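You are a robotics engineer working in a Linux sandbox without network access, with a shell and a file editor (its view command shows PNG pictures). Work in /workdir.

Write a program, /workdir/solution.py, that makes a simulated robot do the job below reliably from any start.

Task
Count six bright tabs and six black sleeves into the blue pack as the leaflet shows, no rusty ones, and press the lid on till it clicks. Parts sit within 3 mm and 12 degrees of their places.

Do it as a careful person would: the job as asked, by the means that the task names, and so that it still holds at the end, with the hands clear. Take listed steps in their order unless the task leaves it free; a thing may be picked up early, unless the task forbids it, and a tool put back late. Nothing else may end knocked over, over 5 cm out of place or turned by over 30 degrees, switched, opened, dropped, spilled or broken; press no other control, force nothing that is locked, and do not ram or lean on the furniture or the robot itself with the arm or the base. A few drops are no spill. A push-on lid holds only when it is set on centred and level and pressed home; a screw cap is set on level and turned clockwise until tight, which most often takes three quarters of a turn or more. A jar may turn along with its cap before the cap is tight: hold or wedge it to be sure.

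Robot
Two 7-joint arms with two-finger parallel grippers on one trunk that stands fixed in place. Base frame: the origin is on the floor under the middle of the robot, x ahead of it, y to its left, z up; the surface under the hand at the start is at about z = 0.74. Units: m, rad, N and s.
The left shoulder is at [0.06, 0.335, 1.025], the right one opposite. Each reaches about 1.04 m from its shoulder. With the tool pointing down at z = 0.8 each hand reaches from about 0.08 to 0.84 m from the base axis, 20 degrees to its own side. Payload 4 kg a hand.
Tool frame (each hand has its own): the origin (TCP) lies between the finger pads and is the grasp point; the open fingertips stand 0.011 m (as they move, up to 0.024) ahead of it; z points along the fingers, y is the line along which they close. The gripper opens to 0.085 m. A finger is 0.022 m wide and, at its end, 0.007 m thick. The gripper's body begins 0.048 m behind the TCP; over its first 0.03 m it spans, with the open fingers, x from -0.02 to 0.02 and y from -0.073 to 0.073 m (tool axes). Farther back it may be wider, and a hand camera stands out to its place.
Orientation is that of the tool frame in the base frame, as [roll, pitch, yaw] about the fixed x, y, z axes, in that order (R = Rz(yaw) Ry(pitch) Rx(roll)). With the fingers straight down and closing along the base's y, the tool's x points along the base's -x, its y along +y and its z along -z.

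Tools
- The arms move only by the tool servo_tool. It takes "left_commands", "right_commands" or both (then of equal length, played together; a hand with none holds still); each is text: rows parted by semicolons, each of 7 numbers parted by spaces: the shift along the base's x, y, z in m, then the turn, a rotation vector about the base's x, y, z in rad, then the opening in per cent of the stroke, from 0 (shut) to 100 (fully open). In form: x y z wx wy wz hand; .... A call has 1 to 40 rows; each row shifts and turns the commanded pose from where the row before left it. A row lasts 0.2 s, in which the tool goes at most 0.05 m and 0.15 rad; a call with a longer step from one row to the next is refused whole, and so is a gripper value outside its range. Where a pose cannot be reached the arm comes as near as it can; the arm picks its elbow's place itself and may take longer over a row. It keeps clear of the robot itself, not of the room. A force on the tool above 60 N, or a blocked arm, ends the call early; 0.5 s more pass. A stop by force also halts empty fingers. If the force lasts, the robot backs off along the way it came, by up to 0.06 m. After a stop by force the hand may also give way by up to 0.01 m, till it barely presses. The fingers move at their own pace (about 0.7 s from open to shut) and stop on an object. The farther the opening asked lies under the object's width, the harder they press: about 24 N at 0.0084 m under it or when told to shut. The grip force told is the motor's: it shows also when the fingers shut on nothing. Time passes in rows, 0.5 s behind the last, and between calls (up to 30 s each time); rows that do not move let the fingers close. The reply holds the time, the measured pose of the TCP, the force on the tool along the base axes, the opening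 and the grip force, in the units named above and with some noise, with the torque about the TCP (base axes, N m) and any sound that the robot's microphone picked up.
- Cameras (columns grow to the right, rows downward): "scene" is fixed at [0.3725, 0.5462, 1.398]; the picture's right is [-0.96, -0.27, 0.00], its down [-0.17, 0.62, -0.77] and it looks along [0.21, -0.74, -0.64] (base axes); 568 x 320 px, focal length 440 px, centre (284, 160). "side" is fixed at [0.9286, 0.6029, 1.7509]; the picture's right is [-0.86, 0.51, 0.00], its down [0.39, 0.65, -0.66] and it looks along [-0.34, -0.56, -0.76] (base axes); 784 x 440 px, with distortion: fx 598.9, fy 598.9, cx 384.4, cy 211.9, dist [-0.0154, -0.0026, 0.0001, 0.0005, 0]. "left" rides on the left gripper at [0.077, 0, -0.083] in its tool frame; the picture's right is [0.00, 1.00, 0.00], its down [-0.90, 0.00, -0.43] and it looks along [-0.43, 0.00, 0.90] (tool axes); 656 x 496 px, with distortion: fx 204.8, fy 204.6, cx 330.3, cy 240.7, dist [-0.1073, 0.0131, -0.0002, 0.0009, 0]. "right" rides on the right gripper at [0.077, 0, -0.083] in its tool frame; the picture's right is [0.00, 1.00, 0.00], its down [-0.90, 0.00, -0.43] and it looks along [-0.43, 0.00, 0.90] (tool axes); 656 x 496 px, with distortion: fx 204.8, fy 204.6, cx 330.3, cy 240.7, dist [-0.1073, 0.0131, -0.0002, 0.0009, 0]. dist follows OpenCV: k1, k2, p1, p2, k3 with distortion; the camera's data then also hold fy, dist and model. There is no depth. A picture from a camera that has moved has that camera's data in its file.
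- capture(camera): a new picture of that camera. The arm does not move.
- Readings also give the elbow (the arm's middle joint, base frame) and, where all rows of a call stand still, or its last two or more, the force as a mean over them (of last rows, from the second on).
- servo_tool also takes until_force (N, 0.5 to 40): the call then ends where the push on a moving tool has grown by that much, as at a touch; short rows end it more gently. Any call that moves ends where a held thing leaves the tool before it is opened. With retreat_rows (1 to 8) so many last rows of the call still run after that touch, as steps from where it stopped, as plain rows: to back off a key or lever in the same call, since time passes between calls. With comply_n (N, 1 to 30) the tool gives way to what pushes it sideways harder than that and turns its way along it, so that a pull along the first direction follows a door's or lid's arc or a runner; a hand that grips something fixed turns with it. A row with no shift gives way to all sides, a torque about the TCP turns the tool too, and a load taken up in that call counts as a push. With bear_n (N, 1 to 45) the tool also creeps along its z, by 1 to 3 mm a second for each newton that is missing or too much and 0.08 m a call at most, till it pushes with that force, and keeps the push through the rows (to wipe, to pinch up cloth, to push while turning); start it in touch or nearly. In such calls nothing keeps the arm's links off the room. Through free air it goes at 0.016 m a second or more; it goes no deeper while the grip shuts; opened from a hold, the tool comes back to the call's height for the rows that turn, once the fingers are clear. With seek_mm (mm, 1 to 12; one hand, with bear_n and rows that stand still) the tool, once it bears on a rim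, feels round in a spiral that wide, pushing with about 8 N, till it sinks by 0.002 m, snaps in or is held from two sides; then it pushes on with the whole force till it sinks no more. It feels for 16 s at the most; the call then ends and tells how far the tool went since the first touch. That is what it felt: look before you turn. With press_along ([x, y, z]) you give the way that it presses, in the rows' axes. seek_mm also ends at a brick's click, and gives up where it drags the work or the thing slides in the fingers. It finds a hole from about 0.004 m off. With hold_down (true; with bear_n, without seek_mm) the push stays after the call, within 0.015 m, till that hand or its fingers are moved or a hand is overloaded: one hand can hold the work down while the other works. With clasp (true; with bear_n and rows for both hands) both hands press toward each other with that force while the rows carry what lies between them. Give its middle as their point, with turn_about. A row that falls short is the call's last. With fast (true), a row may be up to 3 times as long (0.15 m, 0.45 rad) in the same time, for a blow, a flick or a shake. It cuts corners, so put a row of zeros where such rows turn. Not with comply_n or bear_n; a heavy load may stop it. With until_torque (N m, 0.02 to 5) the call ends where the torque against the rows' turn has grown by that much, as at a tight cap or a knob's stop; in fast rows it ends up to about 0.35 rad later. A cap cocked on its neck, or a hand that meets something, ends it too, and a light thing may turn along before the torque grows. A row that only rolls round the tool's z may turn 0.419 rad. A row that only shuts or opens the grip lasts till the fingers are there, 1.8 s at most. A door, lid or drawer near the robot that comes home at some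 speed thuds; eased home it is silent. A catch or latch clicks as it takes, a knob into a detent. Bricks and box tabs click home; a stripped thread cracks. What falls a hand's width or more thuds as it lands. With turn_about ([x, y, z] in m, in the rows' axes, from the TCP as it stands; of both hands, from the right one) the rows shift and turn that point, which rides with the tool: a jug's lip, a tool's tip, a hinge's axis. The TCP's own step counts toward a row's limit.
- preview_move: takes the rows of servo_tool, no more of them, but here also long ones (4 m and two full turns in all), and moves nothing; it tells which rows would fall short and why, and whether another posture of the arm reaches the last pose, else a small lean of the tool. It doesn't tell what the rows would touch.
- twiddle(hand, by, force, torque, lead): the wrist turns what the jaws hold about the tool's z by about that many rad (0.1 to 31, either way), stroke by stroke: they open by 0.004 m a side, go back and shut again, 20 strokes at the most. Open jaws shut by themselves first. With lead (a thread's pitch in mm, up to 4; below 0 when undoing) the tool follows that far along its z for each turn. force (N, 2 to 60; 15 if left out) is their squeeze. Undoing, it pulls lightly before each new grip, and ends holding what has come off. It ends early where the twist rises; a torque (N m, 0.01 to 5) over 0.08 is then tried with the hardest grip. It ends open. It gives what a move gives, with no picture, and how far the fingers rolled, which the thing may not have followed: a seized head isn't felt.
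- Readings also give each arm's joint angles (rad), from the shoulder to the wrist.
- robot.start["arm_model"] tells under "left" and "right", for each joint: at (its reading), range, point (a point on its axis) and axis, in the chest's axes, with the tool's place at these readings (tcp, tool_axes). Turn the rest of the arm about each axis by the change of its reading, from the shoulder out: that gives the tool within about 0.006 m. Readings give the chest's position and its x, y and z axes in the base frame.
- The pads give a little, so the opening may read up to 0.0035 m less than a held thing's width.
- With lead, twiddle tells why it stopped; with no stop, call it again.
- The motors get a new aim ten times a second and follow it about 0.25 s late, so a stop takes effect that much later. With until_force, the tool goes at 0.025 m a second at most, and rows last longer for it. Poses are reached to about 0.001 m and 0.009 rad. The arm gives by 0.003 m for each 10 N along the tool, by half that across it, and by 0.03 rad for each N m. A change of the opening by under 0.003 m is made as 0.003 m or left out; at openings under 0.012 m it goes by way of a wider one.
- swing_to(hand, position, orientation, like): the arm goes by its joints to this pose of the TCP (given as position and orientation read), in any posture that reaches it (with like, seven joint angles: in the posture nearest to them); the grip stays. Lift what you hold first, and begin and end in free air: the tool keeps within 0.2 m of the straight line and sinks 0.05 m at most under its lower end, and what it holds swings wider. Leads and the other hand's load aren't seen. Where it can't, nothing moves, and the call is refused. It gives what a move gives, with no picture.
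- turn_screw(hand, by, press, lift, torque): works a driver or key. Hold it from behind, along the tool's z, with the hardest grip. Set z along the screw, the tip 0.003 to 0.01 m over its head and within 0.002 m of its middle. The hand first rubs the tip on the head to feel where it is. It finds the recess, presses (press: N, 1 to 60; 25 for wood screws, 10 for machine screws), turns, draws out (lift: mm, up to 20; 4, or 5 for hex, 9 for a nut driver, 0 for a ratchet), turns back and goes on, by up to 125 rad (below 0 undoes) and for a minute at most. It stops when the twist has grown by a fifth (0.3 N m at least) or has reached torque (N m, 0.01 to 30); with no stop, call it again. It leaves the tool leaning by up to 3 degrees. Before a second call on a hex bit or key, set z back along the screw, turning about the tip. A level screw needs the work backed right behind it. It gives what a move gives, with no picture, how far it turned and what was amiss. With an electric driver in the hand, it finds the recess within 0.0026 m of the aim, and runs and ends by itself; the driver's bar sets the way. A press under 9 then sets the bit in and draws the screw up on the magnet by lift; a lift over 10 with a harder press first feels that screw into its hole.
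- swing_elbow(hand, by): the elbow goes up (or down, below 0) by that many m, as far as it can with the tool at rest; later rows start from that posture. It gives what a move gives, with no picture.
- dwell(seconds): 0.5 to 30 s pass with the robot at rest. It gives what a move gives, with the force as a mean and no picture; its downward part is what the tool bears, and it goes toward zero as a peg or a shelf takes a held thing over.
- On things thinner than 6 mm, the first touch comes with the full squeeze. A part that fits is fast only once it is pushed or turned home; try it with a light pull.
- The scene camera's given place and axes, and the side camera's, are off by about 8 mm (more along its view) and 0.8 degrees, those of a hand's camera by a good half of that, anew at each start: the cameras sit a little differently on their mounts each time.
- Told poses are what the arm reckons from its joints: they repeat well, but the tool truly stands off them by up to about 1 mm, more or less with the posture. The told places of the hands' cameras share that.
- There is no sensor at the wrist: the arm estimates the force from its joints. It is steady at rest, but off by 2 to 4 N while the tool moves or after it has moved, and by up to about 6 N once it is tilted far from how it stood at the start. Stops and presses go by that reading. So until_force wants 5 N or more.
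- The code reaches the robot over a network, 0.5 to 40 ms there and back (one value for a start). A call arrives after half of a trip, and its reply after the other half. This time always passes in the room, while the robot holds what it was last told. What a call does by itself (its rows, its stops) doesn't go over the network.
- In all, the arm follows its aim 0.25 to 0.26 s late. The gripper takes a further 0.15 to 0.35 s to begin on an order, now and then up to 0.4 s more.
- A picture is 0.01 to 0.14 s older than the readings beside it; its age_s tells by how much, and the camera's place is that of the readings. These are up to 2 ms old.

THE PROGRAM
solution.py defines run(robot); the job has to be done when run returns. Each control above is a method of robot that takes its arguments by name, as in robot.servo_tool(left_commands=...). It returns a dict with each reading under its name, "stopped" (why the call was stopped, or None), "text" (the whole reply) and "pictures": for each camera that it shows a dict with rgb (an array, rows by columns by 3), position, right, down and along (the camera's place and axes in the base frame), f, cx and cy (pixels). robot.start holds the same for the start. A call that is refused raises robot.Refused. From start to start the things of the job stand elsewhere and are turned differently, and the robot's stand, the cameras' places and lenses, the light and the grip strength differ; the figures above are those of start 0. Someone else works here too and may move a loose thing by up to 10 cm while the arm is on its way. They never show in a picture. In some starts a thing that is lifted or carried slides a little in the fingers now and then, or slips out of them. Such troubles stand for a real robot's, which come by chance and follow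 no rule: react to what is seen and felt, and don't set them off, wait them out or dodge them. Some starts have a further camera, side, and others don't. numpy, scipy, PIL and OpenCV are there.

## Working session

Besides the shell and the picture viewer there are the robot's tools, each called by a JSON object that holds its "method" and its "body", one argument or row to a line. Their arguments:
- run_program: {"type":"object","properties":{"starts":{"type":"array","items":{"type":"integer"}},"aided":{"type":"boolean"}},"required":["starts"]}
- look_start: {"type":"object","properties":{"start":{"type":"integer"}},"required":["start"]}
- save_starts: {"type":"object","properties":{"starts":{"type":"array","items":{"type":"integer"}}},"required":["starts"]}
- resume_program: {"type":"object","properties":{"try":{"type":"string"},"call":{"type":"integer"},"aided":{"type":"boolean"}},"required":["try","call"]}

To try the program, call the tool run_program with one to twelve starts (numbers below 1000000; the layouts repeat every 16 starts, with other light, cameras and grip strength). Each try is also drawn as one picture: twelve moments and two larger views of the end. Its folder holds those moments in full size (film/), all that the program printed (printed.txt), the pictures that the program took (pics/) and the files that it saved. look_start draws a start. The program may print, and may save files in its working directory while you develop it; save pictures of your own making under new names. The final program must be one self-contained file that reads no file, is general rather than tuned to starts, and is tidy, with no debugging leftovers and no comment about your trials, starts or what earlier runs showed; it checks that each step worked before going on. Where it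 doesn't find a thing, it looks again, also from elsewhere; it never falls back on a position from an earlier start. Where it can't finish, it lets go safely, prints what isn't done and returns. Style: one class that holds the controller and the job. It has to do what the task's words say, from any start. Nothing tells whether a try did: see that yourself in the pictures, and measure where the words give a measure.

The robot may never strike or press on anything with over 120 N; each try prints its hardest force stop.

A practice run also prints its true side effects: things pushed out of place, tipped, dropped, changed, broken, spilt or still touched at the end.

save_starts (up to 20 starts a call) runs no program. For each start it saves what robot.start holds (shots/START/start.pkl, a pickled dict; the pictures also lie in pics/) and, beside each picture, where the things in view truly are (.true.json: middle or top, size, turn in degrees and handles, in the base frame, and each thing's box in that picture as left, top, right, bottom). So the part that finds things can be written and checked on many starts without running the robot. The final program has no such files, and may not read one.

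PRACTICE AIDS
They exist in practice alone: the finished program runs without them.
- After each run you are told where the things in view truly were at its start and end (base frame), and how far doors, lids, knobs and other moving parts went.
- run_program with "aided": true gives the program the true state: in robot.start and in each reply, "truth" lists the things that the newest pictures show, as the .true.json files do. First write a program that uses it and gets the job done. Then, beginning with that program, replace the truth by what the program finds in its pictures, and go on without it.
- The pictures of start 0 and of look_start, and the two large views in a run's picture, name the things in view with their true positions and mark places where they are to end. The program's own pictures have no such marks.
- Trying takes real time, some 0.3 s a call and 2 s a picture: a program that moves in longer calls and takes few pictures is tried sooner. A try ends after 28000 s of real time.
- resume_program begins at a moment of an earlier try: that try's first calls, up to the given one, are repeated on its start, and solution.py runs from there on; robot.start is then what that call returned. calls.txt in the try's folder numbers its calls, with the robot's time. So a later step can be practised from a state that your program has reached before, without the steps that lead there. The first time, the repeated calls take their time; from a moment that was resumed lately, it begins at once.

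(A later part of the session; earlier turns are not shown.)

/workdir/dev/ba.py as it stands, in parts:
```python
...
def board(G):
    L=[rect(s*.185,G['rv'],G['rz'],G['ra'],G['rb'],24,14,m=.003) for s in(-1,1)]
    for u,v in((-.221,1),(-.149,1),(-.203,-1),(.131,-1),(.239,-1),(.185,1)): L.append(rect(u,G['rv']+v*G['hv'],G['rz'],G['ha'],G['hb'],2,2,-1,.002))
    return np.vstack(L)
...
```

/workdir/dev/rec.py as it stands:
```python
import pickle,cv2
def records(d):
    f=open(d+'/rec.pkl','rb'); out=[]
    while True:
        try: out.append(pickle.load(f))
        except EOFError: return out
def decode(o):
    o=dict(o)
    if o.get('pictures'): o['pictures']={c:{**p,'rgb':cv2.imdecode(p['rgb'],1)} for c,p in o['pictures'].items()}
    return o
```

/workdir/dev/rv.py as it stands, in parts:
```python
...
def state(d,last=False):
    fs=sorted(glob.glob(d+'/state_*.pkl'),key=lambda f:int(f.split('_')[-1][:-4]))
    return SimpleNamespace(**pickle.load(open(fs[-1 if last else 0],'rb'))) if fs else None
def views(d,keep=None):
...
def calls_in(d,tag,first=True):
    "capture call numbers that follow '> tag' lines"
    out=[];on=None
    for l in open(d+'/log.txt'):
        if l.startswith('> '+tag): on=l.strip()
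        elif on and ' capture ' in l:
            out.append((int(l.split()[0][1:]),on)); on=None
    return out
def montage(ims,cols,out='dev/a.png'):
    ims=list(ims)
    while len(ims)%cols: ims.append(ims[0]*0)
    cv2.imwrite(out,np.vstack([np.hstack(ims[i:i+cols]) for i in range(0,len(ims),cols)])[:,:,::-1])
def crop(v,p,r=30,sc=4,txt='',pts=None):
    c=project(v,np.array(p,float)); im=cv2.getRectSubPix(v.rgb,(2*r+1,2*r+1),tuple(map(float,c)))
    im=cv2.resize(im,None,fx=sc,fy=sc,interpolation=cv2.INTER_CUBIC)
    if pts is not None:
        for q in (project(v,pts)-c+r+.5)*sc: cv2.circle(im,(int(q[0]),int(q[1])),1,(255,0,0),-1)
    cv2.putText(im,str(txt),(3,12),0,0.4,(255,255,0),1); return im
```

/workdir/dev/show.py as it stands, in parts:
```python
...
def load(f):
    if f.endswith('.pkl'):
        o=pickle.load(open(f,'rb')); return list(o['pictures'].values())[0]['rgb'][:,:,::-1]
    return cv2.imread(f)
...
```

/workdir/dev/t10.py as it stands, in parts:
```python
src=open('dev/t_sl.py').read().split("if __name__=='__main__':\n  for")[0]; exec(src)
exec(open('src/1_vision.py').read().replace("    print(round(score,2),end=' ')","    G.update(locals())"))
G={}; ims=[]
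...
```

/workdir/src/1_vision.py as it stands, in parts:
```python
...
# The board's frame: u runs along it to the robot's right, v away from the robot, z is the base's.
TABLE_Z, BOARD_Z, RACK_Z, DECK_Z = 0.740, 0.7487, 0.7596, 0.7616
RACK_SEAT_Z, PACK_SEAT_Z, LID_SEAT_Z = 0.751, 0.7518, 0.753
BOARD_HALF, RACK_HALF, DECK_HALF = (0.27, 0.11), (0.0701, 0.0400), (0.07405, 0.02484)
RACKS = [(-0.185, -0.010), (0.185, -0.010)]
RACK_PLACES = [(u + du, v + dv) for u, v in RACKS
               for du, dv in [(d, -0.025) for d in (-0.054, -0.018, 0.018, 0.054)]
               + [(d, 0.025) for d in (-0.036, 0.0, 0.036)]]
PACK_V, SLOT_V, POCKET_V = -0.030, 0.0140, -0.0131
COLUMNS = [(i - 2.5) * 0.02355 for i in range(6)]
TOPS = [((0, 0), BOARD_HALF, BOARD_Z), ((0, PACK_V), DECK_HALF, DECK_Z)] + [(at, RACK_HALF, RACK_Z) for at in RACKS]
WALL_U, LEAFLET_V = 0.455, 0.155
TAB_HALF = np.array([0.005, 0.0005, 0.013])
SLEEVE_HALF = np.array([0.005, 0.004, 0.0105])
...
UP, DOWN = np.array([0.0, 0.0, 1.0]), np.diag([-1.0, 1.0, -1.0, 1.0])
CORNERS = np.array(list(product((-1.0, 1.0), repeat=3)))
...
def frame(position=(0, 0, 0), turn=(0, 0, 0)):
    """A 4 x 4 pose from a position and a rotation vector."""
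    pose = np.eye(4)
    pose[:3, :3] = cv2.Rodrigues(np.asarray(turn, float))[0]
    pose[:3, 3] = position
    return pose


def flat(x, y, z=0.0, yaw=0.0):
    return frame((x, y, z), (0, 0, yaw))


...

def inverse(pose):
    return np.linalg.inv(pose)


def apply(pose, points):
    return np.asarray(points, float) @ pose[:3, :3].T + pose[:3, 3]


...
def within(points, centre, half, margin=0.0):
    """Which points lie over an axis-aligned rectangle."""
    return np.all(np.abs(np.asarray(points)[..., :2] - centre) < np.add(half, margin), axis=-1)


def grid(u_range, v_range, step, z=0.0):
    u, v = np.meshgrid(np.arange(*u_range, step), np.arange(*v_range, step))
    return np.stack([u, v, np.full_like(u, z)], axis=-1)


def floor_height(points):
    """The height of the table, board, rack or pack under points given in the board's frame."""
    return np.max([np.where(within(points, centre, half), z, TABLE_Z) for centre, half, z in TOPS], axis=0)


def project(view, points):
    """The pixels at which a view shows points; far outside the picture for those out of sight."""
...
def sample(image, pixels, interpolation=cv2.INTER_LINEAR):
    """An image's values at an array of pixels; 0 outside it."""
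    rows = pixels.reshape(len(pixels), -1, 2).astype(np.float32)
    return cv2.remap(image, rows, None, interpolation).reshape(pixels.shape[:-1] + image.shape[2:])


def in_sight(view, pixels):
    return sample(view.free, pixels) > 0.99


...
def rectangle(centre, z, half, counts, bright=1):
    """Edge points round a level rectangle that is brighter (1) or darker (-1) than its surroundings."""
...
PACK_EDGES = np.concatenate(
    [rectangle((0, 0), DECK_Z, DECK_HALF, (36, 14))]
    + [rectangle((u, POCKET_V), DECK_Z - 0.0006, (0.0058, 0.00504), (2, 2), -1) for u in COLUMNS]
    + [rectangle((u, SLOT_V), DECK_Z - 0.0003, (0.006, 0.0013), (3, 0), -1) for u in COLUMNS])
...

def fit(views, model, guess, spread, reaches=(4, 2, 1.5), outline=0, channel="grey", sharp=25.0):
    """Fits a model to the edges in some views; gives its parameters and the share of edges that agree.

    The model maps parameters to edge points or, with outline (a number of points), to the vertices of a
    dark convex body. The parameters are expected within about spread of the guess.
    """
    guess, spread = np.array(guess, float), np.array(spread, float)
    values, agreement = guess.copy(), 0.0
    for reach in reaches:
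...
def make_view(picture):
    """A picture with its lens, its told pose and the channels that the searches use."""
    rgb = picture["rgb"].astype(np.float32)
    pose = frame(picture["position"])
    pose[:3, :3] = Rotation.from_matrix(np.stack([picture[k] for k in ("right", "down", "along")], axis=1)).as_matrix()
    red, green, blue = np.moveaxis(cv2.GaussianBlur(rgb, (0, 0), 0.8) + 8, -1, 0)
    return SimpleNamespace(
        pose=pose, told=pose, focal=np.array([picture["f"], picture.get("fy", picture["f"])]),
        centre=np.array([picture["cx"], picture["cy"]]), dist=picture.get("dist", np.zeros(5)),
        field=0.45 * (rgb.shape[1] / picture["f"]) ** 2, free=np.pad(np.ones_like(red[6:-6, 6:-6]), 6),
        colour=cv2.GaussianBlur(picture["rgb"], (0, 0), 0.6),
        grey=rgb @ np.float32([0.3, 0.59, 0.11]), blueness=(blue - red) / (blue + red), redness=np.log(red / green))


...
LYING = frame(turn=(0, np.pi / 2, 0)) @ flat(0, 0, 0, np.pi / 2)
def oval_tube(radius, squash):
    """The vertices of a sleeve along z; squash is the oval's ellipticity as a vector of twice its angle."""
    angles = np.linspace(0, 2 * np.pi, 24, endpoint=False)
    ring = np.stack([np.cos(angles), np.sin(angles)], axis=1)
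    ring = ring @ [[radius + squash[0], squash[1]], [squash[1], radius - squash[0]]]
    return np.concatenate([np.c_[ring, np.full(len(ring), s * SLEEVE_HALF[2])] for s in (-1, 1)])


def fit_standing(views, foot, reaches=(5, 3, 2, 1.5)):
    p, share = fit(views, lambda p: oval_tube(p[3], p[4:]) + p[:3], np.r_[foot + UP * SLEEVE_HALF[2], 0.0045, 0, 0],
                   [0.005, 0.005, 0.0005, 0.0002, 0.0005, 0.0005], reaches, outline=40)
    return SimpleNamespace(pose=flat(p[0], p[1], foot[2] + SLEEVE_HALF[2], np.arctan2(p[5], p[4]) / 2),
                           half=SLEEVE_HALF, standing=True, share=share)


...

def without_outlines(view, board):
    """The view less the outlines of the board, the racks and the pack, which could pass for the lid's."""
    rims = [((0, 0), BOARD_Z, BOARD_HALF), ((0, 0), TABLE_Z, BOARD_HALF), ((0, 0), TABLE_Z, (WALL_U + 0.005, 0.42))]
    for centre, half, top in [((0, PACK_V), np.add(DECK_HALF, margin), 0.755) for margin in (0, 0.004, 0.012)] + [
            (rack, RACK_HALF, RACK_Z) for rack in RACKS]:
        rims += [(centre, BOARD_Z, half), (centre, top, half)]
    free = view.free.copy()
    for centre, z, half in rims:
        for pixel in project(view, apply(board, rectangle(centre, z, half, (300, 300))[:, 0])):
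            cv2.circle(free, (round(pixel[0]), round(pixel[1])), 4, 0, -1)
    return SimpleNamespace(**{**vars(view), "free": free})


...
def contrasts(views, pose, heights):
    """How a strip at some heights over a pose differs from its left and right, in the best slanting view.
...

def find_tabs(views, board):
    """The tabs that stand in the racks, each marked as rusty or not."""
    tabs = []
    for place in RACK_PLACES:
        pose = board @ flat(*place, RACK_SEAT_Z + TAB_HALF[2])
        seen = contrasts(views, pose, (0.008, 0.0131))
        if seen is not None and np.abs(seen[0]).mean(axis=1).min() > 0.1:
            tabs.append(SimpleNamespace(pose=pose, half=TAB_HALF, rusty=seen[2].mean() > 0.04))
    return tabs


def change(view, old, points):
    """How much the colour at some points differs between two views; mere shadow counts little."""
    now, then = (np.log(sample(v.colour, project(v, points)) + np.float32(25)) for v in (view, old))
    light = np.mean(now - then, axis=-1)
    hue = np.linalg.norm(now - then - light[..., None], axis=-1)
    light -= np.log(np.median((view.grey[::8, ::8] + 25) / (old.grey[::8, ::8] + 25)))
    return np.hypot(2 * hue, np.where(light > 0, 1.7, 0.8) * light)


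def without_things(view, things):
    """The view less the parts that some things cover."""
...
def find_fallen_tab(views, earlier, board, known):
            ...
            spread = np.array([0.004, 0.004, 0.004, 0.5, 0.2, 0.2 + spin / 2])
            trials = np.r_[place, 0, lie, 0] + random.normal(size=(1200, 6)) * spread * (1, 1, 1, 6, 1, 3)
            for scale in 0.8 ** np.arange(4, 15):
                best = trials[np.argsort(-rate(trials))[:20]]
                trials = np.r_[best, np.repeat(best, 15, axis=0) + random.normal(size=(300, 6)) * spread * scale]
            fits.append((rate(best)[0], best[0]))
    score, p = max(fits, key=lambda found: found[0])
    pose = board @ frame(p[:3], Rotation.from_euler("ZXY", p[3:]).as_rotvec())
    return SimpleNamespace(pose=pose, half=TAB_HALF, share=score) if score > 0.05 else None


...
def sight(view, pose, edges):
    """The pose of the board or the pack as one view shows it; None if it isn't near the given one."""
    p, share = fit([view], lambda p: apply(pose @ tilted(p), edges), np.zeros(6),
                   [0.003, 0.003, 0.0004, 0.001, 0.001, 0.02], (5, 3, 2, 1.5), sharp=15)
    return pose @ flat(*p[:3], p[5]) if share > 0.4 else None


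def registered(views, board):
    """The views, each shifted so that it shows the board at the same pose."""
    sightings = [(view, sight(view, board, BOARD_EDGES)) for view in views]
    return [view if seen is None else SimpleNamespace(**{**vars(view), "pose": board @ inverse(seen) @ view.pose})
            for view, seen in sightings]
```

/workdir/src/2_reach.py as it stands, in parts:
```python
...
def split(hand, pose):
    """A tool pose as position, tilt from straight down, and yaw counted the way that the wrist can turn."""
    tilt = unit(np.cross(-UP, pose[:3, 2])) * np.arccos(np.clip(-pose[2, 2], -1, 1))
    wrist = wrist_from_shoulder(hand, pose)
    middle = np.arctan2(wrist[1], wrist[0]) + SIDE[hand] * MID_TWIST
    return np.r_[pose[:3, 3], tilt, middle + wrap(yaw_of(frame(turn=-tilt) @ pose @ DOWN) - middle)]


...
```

```bash
cd /workdir && sed -n '/^> pack_tab/,/^> pack_tab/p' runs/011_start5/log.txt | head -36 | cut -c1-200; echo ....; tail -42 runs/011_start5/log.txt | cut -c1-200; cat dev/t5.py
```

```text
> pack_tab
  #36 servo r t=68.4 [0.6852, -0.2076, 0.8143] F [0.3, 0.2, 1.5] gap 0.0083 0.1   
  #37 capture right 
> pick right cost1.2 lean0 (202.9,-35.1,763.9,y-0 s0.00)
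  #38 servo r t=69.5 [0.6854, -0.2073, 0.81] F [0.3, 0.1, 0.9] gap 0.0083 0.0   
  #39 servo r t=70.4 [0.6851, -0.2083, 0.8103] F [0.5, 0.5, 1.0] gap 0.0083 0.1   
  #40 servo r t=72.6 [0.686, -0.2082, 0.7894] F [-0.1, -0.4, 0.8] gap 0.0083 0.1 {'until_force': 6}  
  #41 servo r t=74.1 [0.686, -0.2082, 0.7895] F [-0.15, -0.46, 0.82] gap 0.0008 27.1   
> insert right cost1.2 lean0 (202.9,-35.1,763.9,y-0 s0.00) 0.009800000000000031
  #42 servo r t=75.7 [0.6854, -0.2082, 0.8094] F [0.1, -0.3, 0.8] gap 0.0008 27.4   
  #43 servo r t=78.0 [0.698, -0.063, 0.8201] F [-0.4, 1.1, -0.7] gap 0.0008 27.2   
  #44 capture right 
  #45 servo r t=79.2 [0.6991, -0.0638, 0.8049] F [-0.5, 1.3, 0.3] gap 0.0008 26.8   
  #46 servo r t=80.2 [0.698, -0.0623, 0.8049] F [-1.0, 0.9, 0.1] gap 0.0008 27.5   
  #47 servo r t=81.1 [0.6979, -0.0634, 0.8051] F [-0.6, 1.1, 0.4] gap 0.0008 27.1   
  #48 servo r t=84.5 [0.6984, -0.063, 0.7905] F [-1.1, 0.6, 5.8] gap 0.0008 27.3 {'until_force': 6}  
> release right cost1.2 lean0
  #49 servo r t=86.5 [0.6982, -0.063, 0.7904] F [0.12, 1.17, 1.46] gap 0.0141 0.1   
  #50 servo r t=88.4 [0.698, -0.0632, 0.817] F [-0.7, 0.5, -1.0] gap 0.0141 0.1   
  #51 servo r t=89.3 [0.6979, -0.0632, 0.8203] F [-0.6, 0.7, -1.1] gap 0.0141 0.0   
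> inspect right 5
  #52 servo r t=92.3 [0.6585, -0.0402, 0.8194] F [0.5, 1.0, 0.7] gap 0.0499 0.0   
  #53 capture right 
> pack_tab
> pack_tab
  #73 servo l t=125.9 [0.6719, 0.1266, 0.8151] F [-0.5, 1.9, 0.2] gap 0.0088 0.0   
  #74 capture left 
> pick left cost1.7 lean0 (-129.0,-34.9,764.2,y-0 s0.00)
  #75 servo l t=127.0 [0.6709, 0.1228, 0.8102] F [-0.7, 1.5, 0.5] gap 0.0088 0.1   
  #76 servo l t=127.9 [0.6712, 0.124, 0.81] F [-0.3, 1.5, 0.5] gap 0.0088 0.1   
  #77 servo l t=130.1 [0.6707, 0.1242, 0.7896] F [-0.1, 1.0, -0.8] gap 0.0088 0.1 {'until_force': 6}  
  #78 servo l t=131.6 [0.6707, 0.1242, 0.7897] F [-0.06, 1.08, -0.65] gap 0.0008 26.9   
> insert left cost1.7 lean0 (-129.0,-34.9,764.2,y-0 s0.00) 0.009800000000000031
  #79 servo l t=133.1 [0.6714, 0.1243, 0.8097] F [-0.8, 1.0, -0.4] gap 0.0008 27.9   
  #80 servo l t=135.1 [0.6934, 0.0303, 0.8199] F [-0.8, 1.7, -0.2] gap 0.0008 26.9   
  #81 capture left 
....
  #263 servo l t=455.4 [0.7719, 0.0045, 0.8108] F [-1.3, 0.2, 1.0] gap 0.072 0.2   
  #264 servo l t=457.6 [0.7718, 0.0047, 0.7915] F [-2.1, -0.4, 1.6] gap 0.072 0.0 {'until_force': 6}  
  #265 servo l t=459.8 [0.7722, 0.0048, 0.7926] F [-2.28, -0.33, 2.46] gap 0.0544 19.4   
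= lid (1.5,61.9,765.2,y-0 s1.00) (1.1,62.3,765,y-0,t0)
> set_down left cost4.5 lean21 (1.5,61.9,765.2,y-0 s1.00)
  #266 servo l t=461.4 [0.7717, 0.0049, 0.8115] F [-1.2, 0.6, -0.5] gap 0.0544 18.9   
  #267 servo l t=464.6 [0.5428, -0.1544, 0.7974] F [-1.5, 1.2, 1.0] gap 0.0544 19.1   
  #268 servo l t=467.6 [0.5434, -0.1545, 0.7836] F [-1.5, 0.9, 4.3] gap 0.0544 19.5 {'until_force': 6}  
> release left cost4.5 lean21
  #269 servo l t=469.3 [0.5433, -0.1545, 0.7827] F [-1.62, 1.2, 2.28] gap 0.0723 0.0   
  #270 servo l t=471.3 [0.5427, -0.1543, 0.8124] F [-1.2, 0.3, -0.2] gap 0.0723 0.1   
> put_lid_on
> pick_lid right cost1.3 lean0
> park left
  #271 servo l t=475.2 [0.4005, 0.2699, 1.0] F [-0.9, 1.8, 0.1] gap 0.0723 0.1   
  #272 servo r t=477.6 [0.5454, -0.1607, 0.8423] F [3.0, -1.1, 0.1] gap 0.072 0.0   
  #273 capture right 
  #274 servo r t=479.2 [0.5452, -0.1617, 0.8065] F [0.4, -0.6, -0.5] gap 0.072 0.2   
  #275 capture right 
> pick right cost1.3 lean0 (148.7,-172.7,756.5,y1 s0.65)
  #276 servo r t=481.3 [0.5452, -0.1595, 0.7924] F [0.0, -1.0, -0.4] gap 0.072 0.1   
  #277 servo r t=483.5 [0.5455, -0.1598, 0.772] F [2.2, -1.1, 0.0] gap 0.072 0.1 {'until_force': 6}  
  #278 servo r t=485.6 [0.5456, -0.1598, 0.7728] F [2.14, -1.19, 1.1] gap 0.0541 16.4   
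= lid (148.7,-172.7,756.5,y1 s0.65) (150.0,-172.4,756,y1,t0)
> insert right cost1.3 lean0 (148.7,-172.7,756.5,y1 s0.65) 0.008600000000000052
  #279 servo r t=487.1 [0.5451, -0.1599, 0.7927] F [1.6, -0.9, -1.7] gap 0.0541 16.6   
  #280 servo r t=490.0 [0.6818, -0.0047, 0.8124] F [0.4, -0.7, 0.7] gap 0.0563 23.0   
  #281 capture right 
  #282 servo r t=491.2 [0.6806, -0.0053, 0.799] F [1.0, -0.2, 0.5] gap 0.0568 26.5   
  #283 servo r t=494.4 [0.6811, -0.0052, 0.7885] F [1.6, 0.5, 0.0] gap 0.0568 25.9 {'until_force': 6} stopped in row 13 (right hand): FORCE 
> release right cost1.3 lean0
  #284 servo r t=495.9 [0.6811, -0.0052, 0.7886] F [1.8, 0.73, -0.5] gap 0.072 0.0   
  #285 servo r t=497.9 [0.6811, -0.0051, 0.8184] F [1.5, -0.2, -1.1] gap 0.072 0.1   
> press_lid right
  #286 servo r t=499.8 [0.6811, -0.0051, 0.8182] F [1.55, -0.29, -1.09] gap 0.0 28.0   
  #287 servo r t=500.8 [0.6816, -0.0054, 0.8181] F [1.5, -0.6, -0.5] gap 0.0 27.9   
  #288 servo r t=503.4 [0.6825, -0.0043, 0.8111] F [1.0, -0.2, 1.0] gap 0.0 28.4 {'until_force': 6} stopped in row 10 (right hand): FORCE 
  #289 servo r t=505.5 [0.6834, -0.0041, 0.8076] F [-2.02, -1.7, 11.25] gap 0.0 25.6 {'bear_n': 15, 'press_along': [0, 0, -1]}  {'heard': 'snap'}
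  #290 servo r t=507.5 [0.6824, -0.0042, 0.825] F [0.2, -0.1, -1.3] gap 0.0 28.0   
  #291 servo r t=508.8 [0.6836, -0.0038, 0.8374] F [0.6, -0.2, -1.7] gap 0.0 28.7   
> park right
  #292 servo r t=512.2 [0.3996, -0.2715, 0.9998] F [2.5, 0.6, 0.1] gap 0.0 27.9   
exec(open('dev/t_sl.py').read().split("if __name__=='__main__':\n  for")[0])
exec(open('src/2_reach.py').read()); exec(open('src/3_job.py').read())
class Dry(Packer):
    def d(s,w,t,tag):
        T=t.pose@w.hold; s.out+=f' {tag}{w.hand[0]}{np.degrees(np.arccos(-T[2,2]*.99999)):.0f}:{w.cost:.1f}'; s.working=w.hand
    def hover(s,*a): pass
    def pick(s,w,t): s.d(w,t,'T')
    def pick_sleeve(s,w,t): s.d(w,t,'S' if t.standing else 'Ly')
    def pick_lid(s,w): s.d(w,s.lid,'LID')
    def insert(s,w,t,d): s.out+='>%d'%np.argmin(np.abs(np.array(COLUMNS)-(inverse(s.pack)@w.goal)[0,3]))
    def set_down(s,w,t): t.pose=w.goal; s.out+='>stage'
    def inspect(s,*a): pass
    def park(s,*a): pass
    def look_down_on(s,*a): pass
    def press_lid(s,*a): s.closed=True
sight=lambda v,p,e:p
for d in DS:
    if sys.argv[1:] and d[-2:] not in sys.argv[1:]: continue
    V,board=dataset(d); vs=[v for v in V.values() if v.name.startswith(('sur','lid_a')) or v.name[-2:] in('_0','_3') and v.name[:3]=='cal']
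    c=Dry(SimpleNamespace(start={})); c.board=board; c.pack=board@flat(0,PACK_V); c.out=''
    vs=registered(vs,board); c.tabs=find_tabs(vs,board); c.sleeves=find_sleeves(vs,board); c.lid=find_lid([V['lid_a'],V['lid_b']],guess_lid(vs,board)[0],board)
    print(d[-2:],''.join('R' if t.rusty else 'b' for t in c.tabs),len(c.sleeves),end='')
    t=time.time()
    try:
        for i in range(25):
            if not all(c.slots): c.pack_tab()
            elif c.sleeves: c.pack_sleeve()
            elif not c.closed: c.put_lid_on()
    except RuntimeError as e: c.out+=' !! '+str(e)
    print(c.out,round(time.time()-t))
```

```bash
cd /workdir && cat > dev/t24.py <<'E'
exec(open('dev/rv.py').read())
rows=[];ims=[]
for d in sorted(glob.glob('runs/011_start*')):
    st=state(d); cs=calls_in(d,'inspect'); ns=[n for n,_ in cs]
    # survey close views too
    tours=[];on=False
    for l in open(d+'/log.txt'):
        if l.startswith('> '): on=l.startswith(('> tour','> park')) and (on or l.startswith('> tour'))
        elif on and ' capture ' in l: tours.append(int(l.split()[0][1:]))
    V=views(d,ns+tours[:16]+tours[-16:]); known={}
    fs=sorted(glob.glob(d+'/state_*.pkl'),key=lambda f:int(f.split('_')[-1][:-4]))
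    S=[(int(f.split('_')[-1][:-4]),pickle.load(open(f,'rb'))) for f in fs]
    for n,v in V.items():
        s=next((s for m,s in S if m>=n),S[-1][1])
        pack=sight(v,st.pack,PACK_EDGES)
        if n in ns and pack is None: print('no pack',d,n)
        if pack is None: continue
        if n in ns[3::8]: ims.append(crop(v,pack[:3,3]+UP*DECK_Z,130,1))
        for kind,row,vv,half,hs in (('slot',s['slots'],SLOT_V,TAB_HALF,(0.008,0.0131)),('pock',s['pockets'],POCKET_V,SLEEVE_HALF,(0.0055,0.0106))):
            for i in range(6):
                pose=pack@flat(COLUMNS[i],vv,PACK_SEAT_Z+half[2]); c=contrasts([v],pose,hs)
                if c is None: continue
                ray=apply(inverse(pose),v.pose[:3,3])
                rows.append((kind,row[i],d[-2:],n,i,*(ray*1000),np.abs(c[0]).mean(axis=1).min(),c[0].mean(axis=1).max(),np.abs(c[1]).mean(axis=1).min(),c[1].mean(axis=1).max(),c[2].mean()))
pickle.dump(rows,open('dev/pack.cache','wb')); montage(ims[:15],5)
E
python3 dev/t24.py; cat > dev/t25.py <<'E'
import pickle,numpy as np
np.set_printoptions(precision=2,suppress=True,linewidth=200)
R=pickle.load(open('dev/pack.cache','rb'))
for lim in ((0,45),(45,80),(80,130)):
  for kind in ('slot','pock'):
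    for t in (False,True):
        A=np.array([r[5:] for r in R if r[0]==kind and r[1]==t and lim[0]<=abs(r[5])<lim[1]])
        print(lim,kind,t,len(A),*[np.percentile(A[:,k],[0,3,50,97,100]) for k in (3,4,5,6)])
E
python3 dev/t25.py
```

```text
(0, 45) slot False 76 [0.01 0.02 0.04 0.09 0.1 ] [-0.03 -0.02  0.05  0.21  0.23] [0.   0.   0.01 0.03 0.04] [-0.01 -0.01  0.06  0.15  0.16]
(0, 45) slot True 89 [0.04 0.09 0.22 0.33 0.36] [-0.35 -0.32 -0.21  0.21  0.32] [0.03 0.04 0.07 0.19 0.21] [-0.21 -0.19  0.13  0.24  0.25]
(0, 45) pock False 433 [0.09 0.13 0.18 0.24 0.27] [-0.24 -0.17 -0.07  0.04  0.25] [0.02 0.02 0.04 0.06 0.07] [-0.06 -0.05 -0.01  0.17  0.19]
(0, 45) pock True 69 [1.03 1.06 1.21 1.37 1.52] [-1.52 -1.37 -1.21 -1.06 -1.03] [0.24 0.27 0.39 0.42 0.42] [-0.42 -0.42 -0.39 -0.24 -0.2 ]
(45, 80) slot False 25 [0.02 0.02 0.03 0.06 0.06] [-0.   -0.    0.03  0.05  0.06] [0.   0.01 0.01 0.03 0.03] [0.   0.02 0.19 0.42 0.42]
(45, 80) slot True 38 [0.07 0.09 0.19 0.28 0.29] [-0.28 -0.26 -0.18  0.08  0.34] [0.05 0.08 0.1  0.19 0.2 ] [0.18 0.18 0.25 0.29 0.29]
(45, 80) pock False 89 [0.08 0.13 0.18 0.23 0.24] [-0.21 -0.17 -0.09  0.01  0.03] [0.02 0.02 0.04 0.05 0.06] [-0.04 -0.03  0.21  0.3   0.36]
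(45, 80) pock True 39 [1.   1.01 1.19 1.42 1.5 ] [-1.5  -1.42 -1.19 -1.01 -1.  ] [0.12 0.15 0.23 0.4  0.4 ] [-0.4  -0.4  -0.18 -0.08 -0.07]
(80, 130) slot False 35 [0.02 0.02 0.03 0.06 0.07] [-0.02 -0.01  0.28  0.46  0.5 ] [0.   0.   0.01 0.01 0.01] [-0.01 -0.    0.03  0.09  0.1 ]
(80, 130) slot True 26 [0.04 0.1  0.23 0.35 0.38] [-0.38 -0.34 -0.12  0.34  0.37] [0.04 0.04 0.06 0.09 0.1 ] [-0.02 -0.02  0.04  0.12  0.12]
(80, 130) pock False 41 [0.1  0.11 0.17 0.24 0.25] [-0.08 -0.07  0.02  0.13  0.39] [0.02 0.02 0.03 0.05 0.05] [-0.02 -0.02  0.03  0.05  0.05]
(80, 130) pock True 20 [0.81 0.83 1.05 1.34 1.34] [-1.34 -1.33 -1.05 -0.83 -0.8 ] [0.28 0.28 0.33 0.44 0.44] [-0.44 -0.44 -0.33 -0.28 -0.27]
```

View /workdir/dev/a.png

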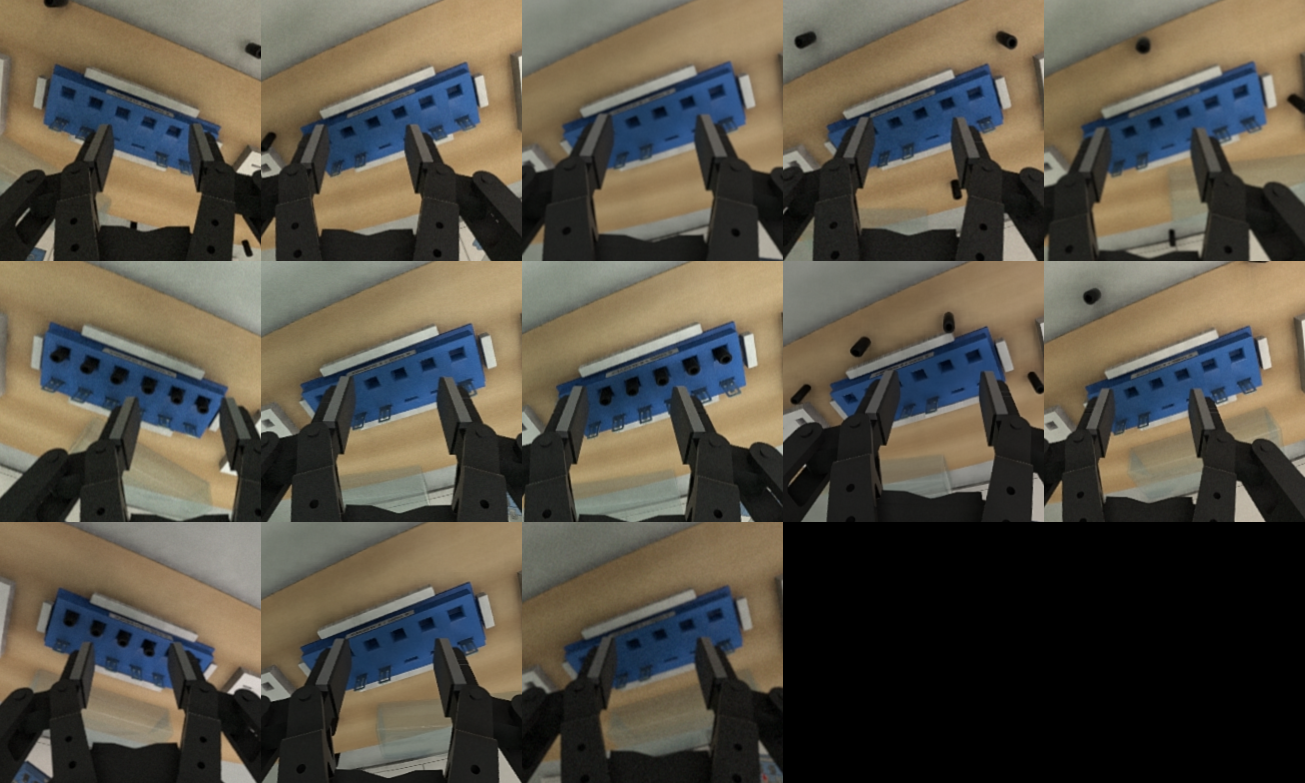

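```bash
cd /workdir && sed -i 's/TAB_HALF,(0.008,0.0131))/TAB_HALF,(-0.001,0.0031))/' dev/t24.py && cat >> dev/t24.py <<'E'
d='runs/011_start5'; st=state(d); V=views(d,[4,14,16,31,33]); ims=[]
for n,v in V.items():
    v=registered([v],st.board)[0]; P=grid((-.125,.125),(-.085,.025),.0004,.755); im=sample(v.rgb,project(v,apply(st.board,P)),cv2.INTER_CUBIC).copy()
    for c,h in [((s*.0835,PACK_V),(.004,.015)) for s in (-1,1)]+[((0,PACK_V+s*.0345),(.05,.004)) for s in (-1,1)]:
        a=((np.array(c)-h-(-.125,-.085))/.0004).round().astype(int); b=((np.array(c)+h-(-.125,-.085))/.0004).round().astype(int); cv2.rectangle(im,tuple(map(int,a)),tuple(map(int,b)),(255,0,0),1)
    ims.append(im[::-1])
montage(ims[:4],2)
E
python3 dev/t24.py; python3 dev/t25.py | grep slot
```

```text
(0, 45) slot False 105 [0.02 0.02 0.04 0.14 0.14] [-0.12 -0.09  0.02  0.08  0.09] [0.01 0.02 0.03 0.04 0.05] [-0.05 -0.04 -0.03  0.13  0.14]
(0, 45) slot True 106 [0.16 0.18 0.27 0.39 0.42] [-0.42 -0.39 -0.26 -0.16 -0.1 ] [0.06 0.09 0.14 0.19 0.2 ] [-0.2  -0.19 -0.12  0.02  0.05]
(45, 80) slot False 28 [0.02 0.02 0.04 0.17 0.18] [-0.17 -0.16 -0.03  0.02  0.03] [0.01 0.02 0.03 0.04 0.04] [0.   0.   0.14 0.18 0.18]
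(45, 80) slot True 40 [0.18 0.2  0.27 0.39 0.4 ] [-0.39 -0.39 -0.26 -0.18 -0.18] [0.1  0.1  0.15 0.21 0.21] [-0.06 -0.05  0.02  0.07  0.11]
(80, 130) slot False 35 [0.02 0.02 0.04 0.05 0.06] [-0.04 -0.03 -0.01  0.    0.01] [0.   0.01 0.02 0.04 0.04] [-0.01 -0.01 -0.    0.01  0.02]
(80, 130) slot True 26 [0.2  0.23 0.34 0.41 0.42] [-0.42 -0.41 -0.34 -0.23 -0.2 ] [0.08 0.08 0.13 0.18 0.19] [-0.19 -0.18 -0.13 -0.08 -0.08]
```

View /workdir/dev/a.png

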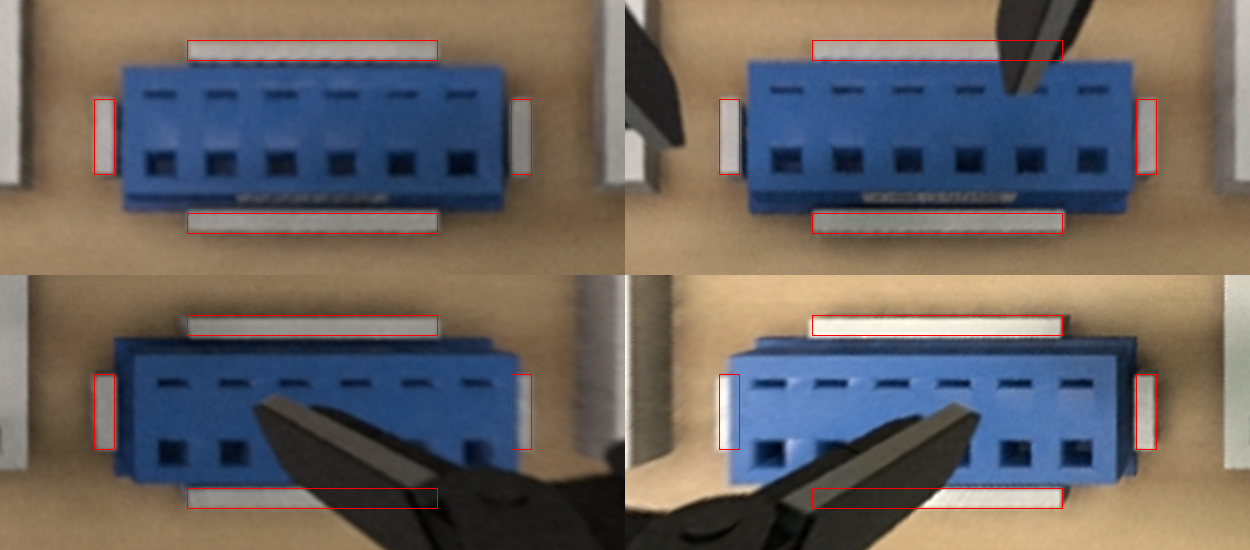

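```bash
cd /workdir && cat >> dev/rv.py <<'E'
def surveys(d):
    "lists of capture numbers, one per take_stock, with the state saved after it"
    out=[];cur=[];on=False;last=0
    for l in open(d+'/log.txt'):
        if l.startswith('  #'): last=int(l.split()[0][1:])
        if l.startswith('= stock'): out.append((cur,SimpleNamespace(**pickle.load(open(f'{d}/state_{last}.pkl','rb'))))); cur=[]; on=False
        elif l.startswith('> tour'): on=True
        elif on and ' capture ' in l: cur.append(last)
    return out
def truths(V,key):
    T=[]
    for v in V:
        for t in v.truth or []:
            if key in t['name'] and all(np.linalg.norm(np.subtract(t['centre'],o['centre']))>.004 for o in T): T.append(t)
    return T
E
cat > dev/t26.py <<'E'
exec(open('dev/rv.py').read())
S=[];H=[];P=[];R=[];SL=[]
for d in sorted(glob.glob('runs/011_start*')):
    for ns,st in surveys(d)[:2]:
        V=registered(list(views(d,ns).values()),st.board)
        def ratio(p):
            o=[]
            for v in V:
                px=project(v,np.array([p]))
                if in_sight(v,px)[0]: o.append(sample(v.ratio,px)[0])
            return np.percentile(o,55) if o else np.nan
        for v in V:
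            L=v.colour.max(axis=-1).astype(np.float32); v.ratio=L/cv2.morphologyEx(cv2.blur(L,(3,3)),cv2.MORPH_CLOSE,np.ones((41,41),np.uint8))
        S+=[ratio(np.add(t['centre'],(0,0,.004*(t['tilt']<20)))) for t in truths(V,'sleeve')]
        H+=[ratio(apply(st.board,(*p,RACK_Z+.004))) for p in RACK_PLACES]
        P+=[ratio(apply(st.pack,(COLUMNS[i],POCKET_V,DECK_Z+.004))) for i in range(6) if not st.pockets[i]]
for A in (S,H,P): print(np.nanpercentile(A,[0,3,50,90,97,100]))
R=pickle.load(open('dev/pack.cache','rb'))
for t in (False,True):
    A=np.array([r[5:] for r in R if r[0]=='slot' and r[1]==t]); print(t,np.percentile(A[:,3]+2*A[:,5],[0,3,50,97,100]),np.percentile(np.minimum(A[:,3],2*A[:,5]),[0,3,50,97,100]))
E
python3 dev/t26.py
```

```text
[0.09 0.09 0.13 0.16 0.19 0.21]
[0.29 0.31 0.56 0.8  0.91 0.95]
[0.39 0.4  0.44 0.48 0.5  0.53]
False [0.03 0.04 0.09 0.18 0.23] [0.01 0.01 0.03 0.06 0.07]
True [0.36 0.45 0.56 0.68 0.73] [0.08 0.14 0.23 0.32 0.36]
```

```bash
cd /workdir && cp -r src dev/src_v1 && python3 - <<'E'
import re
p='src/1_vision.py'; s=open(p).read()
def sub(a,b):
    global s
    assert s.count(a)==1,(s.count(a),a); s=s.replace(a,b)
def between(a,b,new):
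    global s
    i=s.index(a); j=s.index(b,i); s=s[:i]+new+s[j:]
sub('TABLE_Z, BOARD_Z, RACK_Z, DECK_Z = 0.740, 0.7487, 0.7596, 0.7616','TABLE_Z, BOARD_Z, FENCE_Z, RACK_Z, DECK_Z = 0.740, 0.7487, 0.755, 0.7596, 0.7616')
sub('''TOPS = [((0, 0), BOARD_HALF, BOARD_Z), ((0, PACK_V), DECK_HALF, DECK_Z)] + [(at, RACK_HALF, RACK_Z) for at in RACKS]
''','''TOPS = [((0, 0), BOARD_HALF, BOARD_Z), (RACKS[0], RACK_HALF, RACK_Z), (RACKS[1], RACK_HALF, RACK_Z),
        ((0, PACK_V), (0.0872, 0.015), FENCE_Z), ((0, PACK_V), (0.05, 0.038), FENCE_Z),
        ((0, PACK_V), (0.0775, 0.0285), LID_SEAT_Z), ((0, PACK_V), DECK_HALF, DECK_Z)]
''')
sub('''def inverse(pose):''','''def placed(pose, position):
    return frame(position - pose[:3, 3]) @ pose


def facing(pose, direction):
    """The pose, turned end for end if its z points against a direction."""
    return pose if pose[:3, 2] @ direction >= 0 else pose @ frame(turn=(0, np.pi, 0))


def distance(pose, other):
    return np.linalg.norm(pose[:3, 3] - other[:3, 3])


def inverse(pose):''')
sub('''def fit(views, model, guess, spread, reaches=(4, 2, 1.5), outline=0, channel="grey", sharp=25.0):''','''def fit(views, model, guess, spread, reaches=(4, 2, 1.5), outline=0, channel="grey", sharp=25.0):''')
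sub('''        colour=cv2.GaussianBlur(picture["rgb"], (0, 0), 0.6),
''','''        colour=cv2.GaussianBlur(picture["rgb"], (0, 0), 0.6), light=rgb.max(axis=-1),
''')
between('def fit_standing(','def without_outlines(','''def fit_standing(views, board, middle):
    """Fits a sleeve that stands near a point, maybe in a hole; its x lies along the oval."""
    floor = -np.inf, -np.inf, floor_height(apply(inverse(board), middle) + 0.007 * CORNERS).min() - 0.001
    p, share = fit(views, lambda p: np.maximum(oval_tube(p[3], p[4:]) + p[:3], floor), np.r_[middle, 0.0045, 0, 0],
                   [0.005, 0.005, 0.0005, 0.0002, 0.0005, 0.0005], (10, 7, 5, 3, 2, 1.5), outline=40, channel="light")
    return SimpleNamespace(pose=flat(p[0], p[1], middle[2], np.arctan2(p[5], p[4]) / 2), half=SLEEVE_HALF, share=share)


def fit_lying(views, guess, play=1e-5):
    """Fits a sleeve that lies near a pose, at any heading; with play, it may also rest higher up and slope."""
    def pose(p):
        return placed(flat(0, 0, 0, p[3]) @ guess, guess[:3, 3] + p[:3]) @ frame(turn=(p[4], 0, 0))

    fits = [fit(views, lambda p: apply(pose(p), oval_tube(0.0044, (p[5], 0))), (0, 0, 0, turn, 0, 0),
                [0.005, 0.005, play, 0.5, 70 * play, 0.0005], (7, 5, 3, 2, 2), outline=40, channel="light")
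            for turn in np.arange(-2, 3) * np.pi / 5]
    p, share = max(fits, key=lambda found: found[1])
    return SimpleNamespace(pose=facing(pose(p), guess[:3, 2]), half=SLEEVE_HALF, share=share)


def upright(thing):
    return thing.pose[2, 2] > 0.98


def fit_sleeve(views, board, place):
    """The sleeve, standing or lying, that best explains the views near a place in the board's frame.

    A lying sleeve is taken to have toppled away from the board.
    """
    middle = apply(board, place)
    views = [view for view in views if in_sight(view, project(view, middle[None]))[0]]
    views = sorted(views, key=lambda view: np.linalg.norm(view.pose[:3, 3] - middle))[:4]
    floors = list(np.unique(floor_height(place + 0.007 * CORNERS)))
    holes = [RACK_SEAT_Z] if floors[0] >= RACK_Z else []
    fits = [fit_standing(views, board, np.r_[middle[:2], z + SLEEVE_HALF[2]]) for z in floors + holes]
    outward = place[:2] - np.clip(place[:2], np.subtract(0.03, BOARD_HALF), np.subtract(BOARD_HALF, 0.03))
    lying = [board @ flat(*place[:2], z + SLEEVE_HALF[1], np.arctan2(outward[1], outward[0])) @ LYING for z in floors]
    if max(found.share for found in fits) < 0.85:
        fits += [fit_lying(views, guess) for guess in lying]
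    if max(found.share for found in fits) < 0.7:
        fits += [fit_lying(views, guess, play=0.004) for guess in lying]
    return max(fits, key=lambda found: found.share)


def find_sleeves(views, board):
    """The sleeves that the views show, the clearest first."""
    plan = grid((-0.5, WALL_U - 0.01), (-0.36, 0.3), 0.0015)
    plan[..., 2] = floor_height(plan)
    points = apply(board, plan)[:, :, None] + np.outer((0.004, 0.015), UP)
    seen, dark = np.zeros(points.shape[:3]), np.zeros(points.shape[:3])
    for view in views:
        around = cv2.morphologyEx(cv2.blur(view.light, (3, 3)), cv2.MORPH_CLOSE, np.ones((41, 41), np.uint8))
        pixels = project(view, points)
        visible = in_sight(view, pixels)
        seen += visible
        dark += visible * sample(np.float32(view.light < 0.3 * around), pixels)
    darkness = np.max(dark / np.maximum(seen, 2), axis=-1)
    mask = (darkness > 0.5) & ((plan[..., 1] < LEAFLET_V + 0.01) | (np.abs(plan[..., 0]) > 0.24))
    depth = cv2.distanceTransform(mask.astype(np.uint8), cv2.DIST_L2, 3)
    depth = cv2.GaussianBlur(depth * np.float32(darkness) ** 3, (0, 0), 1.5)
    sleeves = []
    for _ in range(20):
        peak = np.unravel_index(np.argmax(depth), depth.shape)
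        if depth[peak] < 0.35:
            break
        sleeve = fit_sleeve(views, board, plan[peak])
        sleeve.depth = depth[peak]
        depth[within(plan, plan[peak][:2], (0.007, 0.007))] = 0
        if sleeve.share > 0.6 and all(distance(sleeve.pose, other.pose) > 0.011 for other in sleeves):
            sleeves.append(sleeve)
            depth[np.all(np.abs(apply(inverse(sleeve.pose), points[:, :, 0])) < SLEEVE_HALF + 0.004, axis=-1)] = 0
    return sorted(sleeves, key=lambda found: -found.share)


''')
between('def find_tabs(','def change(','''def find_tabs(views, board, places):
    """The tabs that stand at some places of the racks, each marked as rusty or not."""
    tabs = []
    for place in places:
        pose = board @ flat(*place, RACK_SEAT_Z + TAB_HALF[2])
        seen = contrasts(views, pose, (0.008, 0.0131))
        if seen is not None and np.abs(seen[0]).mean(axis=1).min() > 0.1:
            tabs.append(SimpleNamespace(pose=pose, half=TAB_HALF, place=place, rusty=seen[2].mean() > 0.04))
    return tabs


def shows_tab(views, seat):
    """Whether a tab stands in a slot of the pack; None if no view tells."""
    seen = contrasts(views, seat, (-0.001, 0.0031))
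    return None if seen is None else bool(np.abs(seen).mean(axis=2).min(axis=1) @ (1, 2, 0) > 0.3)


def shows_sleeve(views, seat):
    """Whether a sleeve stands in a pocket of the pack; None if no view tells."""
    seen = contrasts(views, seat, (0.0055, 0.0106))
    return None if seen is None else bool(seen[0].mean(axis=1).max() < -0.55)


''')
sub('if score > 0.05 else None','if score > 0.05 else None')
open(p,'w').write(s)
E
cat > dev/t27.py <<'E'
exec(open('dev/rv.py').read())
def packed(st): return [SimpleNamespace(pose=st.pack@flat(COLUMNS[i],POCKET_V,PACK_SEAT_Z+.0105),half=SLEEVE_HALF) for i in np.flatnonzero(st.pockets)]
for d in sorted(glob.glob(sys.argv[1])):
    for ns,st in surveys(d)[:3]:
        V=registered(list(views(d,ns).values()),st.board); t0=time.time(); P=packed(st)
        F=find_sleeves([without_things(v,P) for v in V],st.board); T=[t for t in truths(V,'sleeve') if all(np.linalg.norm(t['centre']-p.pose[:3,3])>.005 for p in P)]; o=''
        for f in F:
            t=min(T,key=lambda t:np.linalg.norm(t['centre']-f.pose[:3,3]),default=None); e=np.linalg.norm(t['centre']-f.pose[:3,3])*1000 if t else 99
            if e<6: T.remove(t); o+=f' {"" if upright(f) else "L"}{"" if upright(f)==(t["tilt"]<20 or t["tilt"]>160) else "WRONG"}e{e:.1f}/s{f.share:.2f}/d{getattr(f,"depth",0):.1f}'
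            else: o+=f' FALSE{(apply(inverse(st.board),f.pose[:3,3])*1000).round()}s{f.share:.2f}/d{getattr(f,"depth",0):.1f}'
        print(d[-2:],o,*[f'MISS{(apply(inverse(st.board),t["centre"])*1000).round()}t{t["tilt"]}' for t in T],round(time.time()-t0))
E
python3 dev/t27.py 'runs/011_start*'
```

```text
t0  e0.8/s1.00/d1.7 e0.8/s0.99/d1.4 e0.6/s0.99/d1.5 e0.6/s0.99/d1.7 e0.3/s0.96/d1.6 e0.6/s0.91/d1.7 1
t0  e1.5/s1.00/d1.6 e1.0/s0.99/d1.3 e0.7/s0.99/d1.6 e1.1/s0.99/d1.7 e1.1/s0.91/d1.6 e0.8/s0.91/d1.5 1
t0  e1.5/s1.00/d1.6 e0.6/s0.99/d1.7 e1.0/s0.99/d1.4 e1.1/s0.99/d1.7 e1.0/s0.95/d1.7 e0.7/s0.86/d1.6 1
11  e1.0/s1.00/d1.8 e1.4/s1.00/d1.7 e1.5/s1.00/d1.6 e1.1/s1.00/d1.5 Le1.4/s0.99/d3.3 e0.9/s0.99/d1.5 2
11  Le1.2/s0.85/d2.8 1
11  Le1.3/s0.89/d2.9 1
12  e1.0/s1.00/d1.6 e0.6/s0.99/d1.6 e0.8/s0.98/d1.7 e0.6/s0.96/d1.5 Le0.4/s0.88/d2.1 Le0.5/s0.74/d1.5 1
12  e1.2/s1.00/d1.8 e0.7/s0.98/d1.7 e1.0/s0.96/d1.6 e0.5/s0.95/d1.3 Le0.4/s0.84/d2.1 Le0.5/s0.72/d1.6 2
12  e1.1/s1.00/d1.9 e0.7/s0.99/d1.6 e0.8/s0.97/d1.5 e0.4/s0.95/d1.5 Le0.4/s0.84/d2.1 Le0.5/s0.72/d1.6 2
15  e0.5/s1.00/d1.8 e0.7/s1.00/d1.7 e1.2/s0.99/d1.8 e0.5/s0.99/d1.5 e0.6/s0.98/d1.8 Le1.0/s0.85/d2.0 2
15  Le0.9/s0.99/d3.9 1
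15  Le0.5/s0.97/d2.2 1
t2  e1.0/s0.99/d2.0 e1.0/s0.98/d1.1 e0.4/s0.96/d1.3 e0.6/s0.94/d1.6 e0.5/s0.93/d1.2 e0.9/s0.90/d1.2 1
t3  e0.7/s1.00/d1.9 e0.9/s1.00/d1.7 e0.5/s1.00/d1.7 e0.5/s1.00/d1.5 e0.8/s1.00/d1.4 e0.7/s0.99/d1.7 1
t3  e0.7/s1.00/d1.9 e0.4/s1.00/d1.7 e0.4/s1.00/d1.7 e0.6/s1.00/d1.7 e0.8/s1.00/d1.3 e1.5/s0.82/d1.4 1
t3  e0.6/s1.00/d1.7 e0.4/s1.00/d1.7 e0.5/s1.00/d1.7 e0.4/s1.00/d1.6 e0.8/s0.99/d1.4 e1.3/s0.84/d1.6 1
t4  e0.5/s1.00/d2.0 e0.8/s1.00/d1.8 e0.6/s1.00/d1.8 e0.7/s1.00/d1.7 e0.5/s0.91/d2.4 Le1.8/s0.80/d2.9 1
t4  e0.4/s1.00/d1.9 e0.4/s1.00/d1.7 e0.8/s0.99/d1.7 e0.7/s0.99/d1.8 e0.4/s0.95/d2.6 Le1.2/s0.82/d2.7 1
t4  Le1.5/s0.78/d2.8 1
t5  e0.9/s1.00/d1.7 e0.8/s1.00/d1.4 e0.9/s1.00/d1.3 e0.5/s1.00/d1.2 e0.8/s0.99/d1.4 e0.8/s0.99/d2.0 1
t7  e1.0/s1.00/d2.0 e1.1/s0.98/d1.5 e0.7/s0.97/d1.7 Le0.7/s0.97/d2.6 e1.0/s0.94/d1.9 e1.4/s0.92/d1.5 1
t7  Le0.8/s0.99/d2.1 Le0.5/s0.91/d3.0 1
t7  Le0.5/s0.73/d2.1 1
t8  e1.1/s1.00/d1.5 e1.1/s0.98/d1.3 e0.7/s0.93/d1.6 e0.7/s0.90/d1.4 e1.2/s0.90/d1.6 e0.2/s0.83/d1.6 1
t8  e1.2/s1.00/d1.5 e1.5/s1.00/d1.2 e1.1/s1.00/d1.2 e0.7/s0.96/d1.6 e0.3/s0.90/d1.6 e1.1/s0.85/d1.7 2
t8  e1.3/s0.99/d1.1 e0.6/s0.99/d1.3 e1.3/s0.97/d1.5 e1.2/s0.93/d1.7 e0.6/s0.85/d1.5 e1.1/s0.83/d1.7 2
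```

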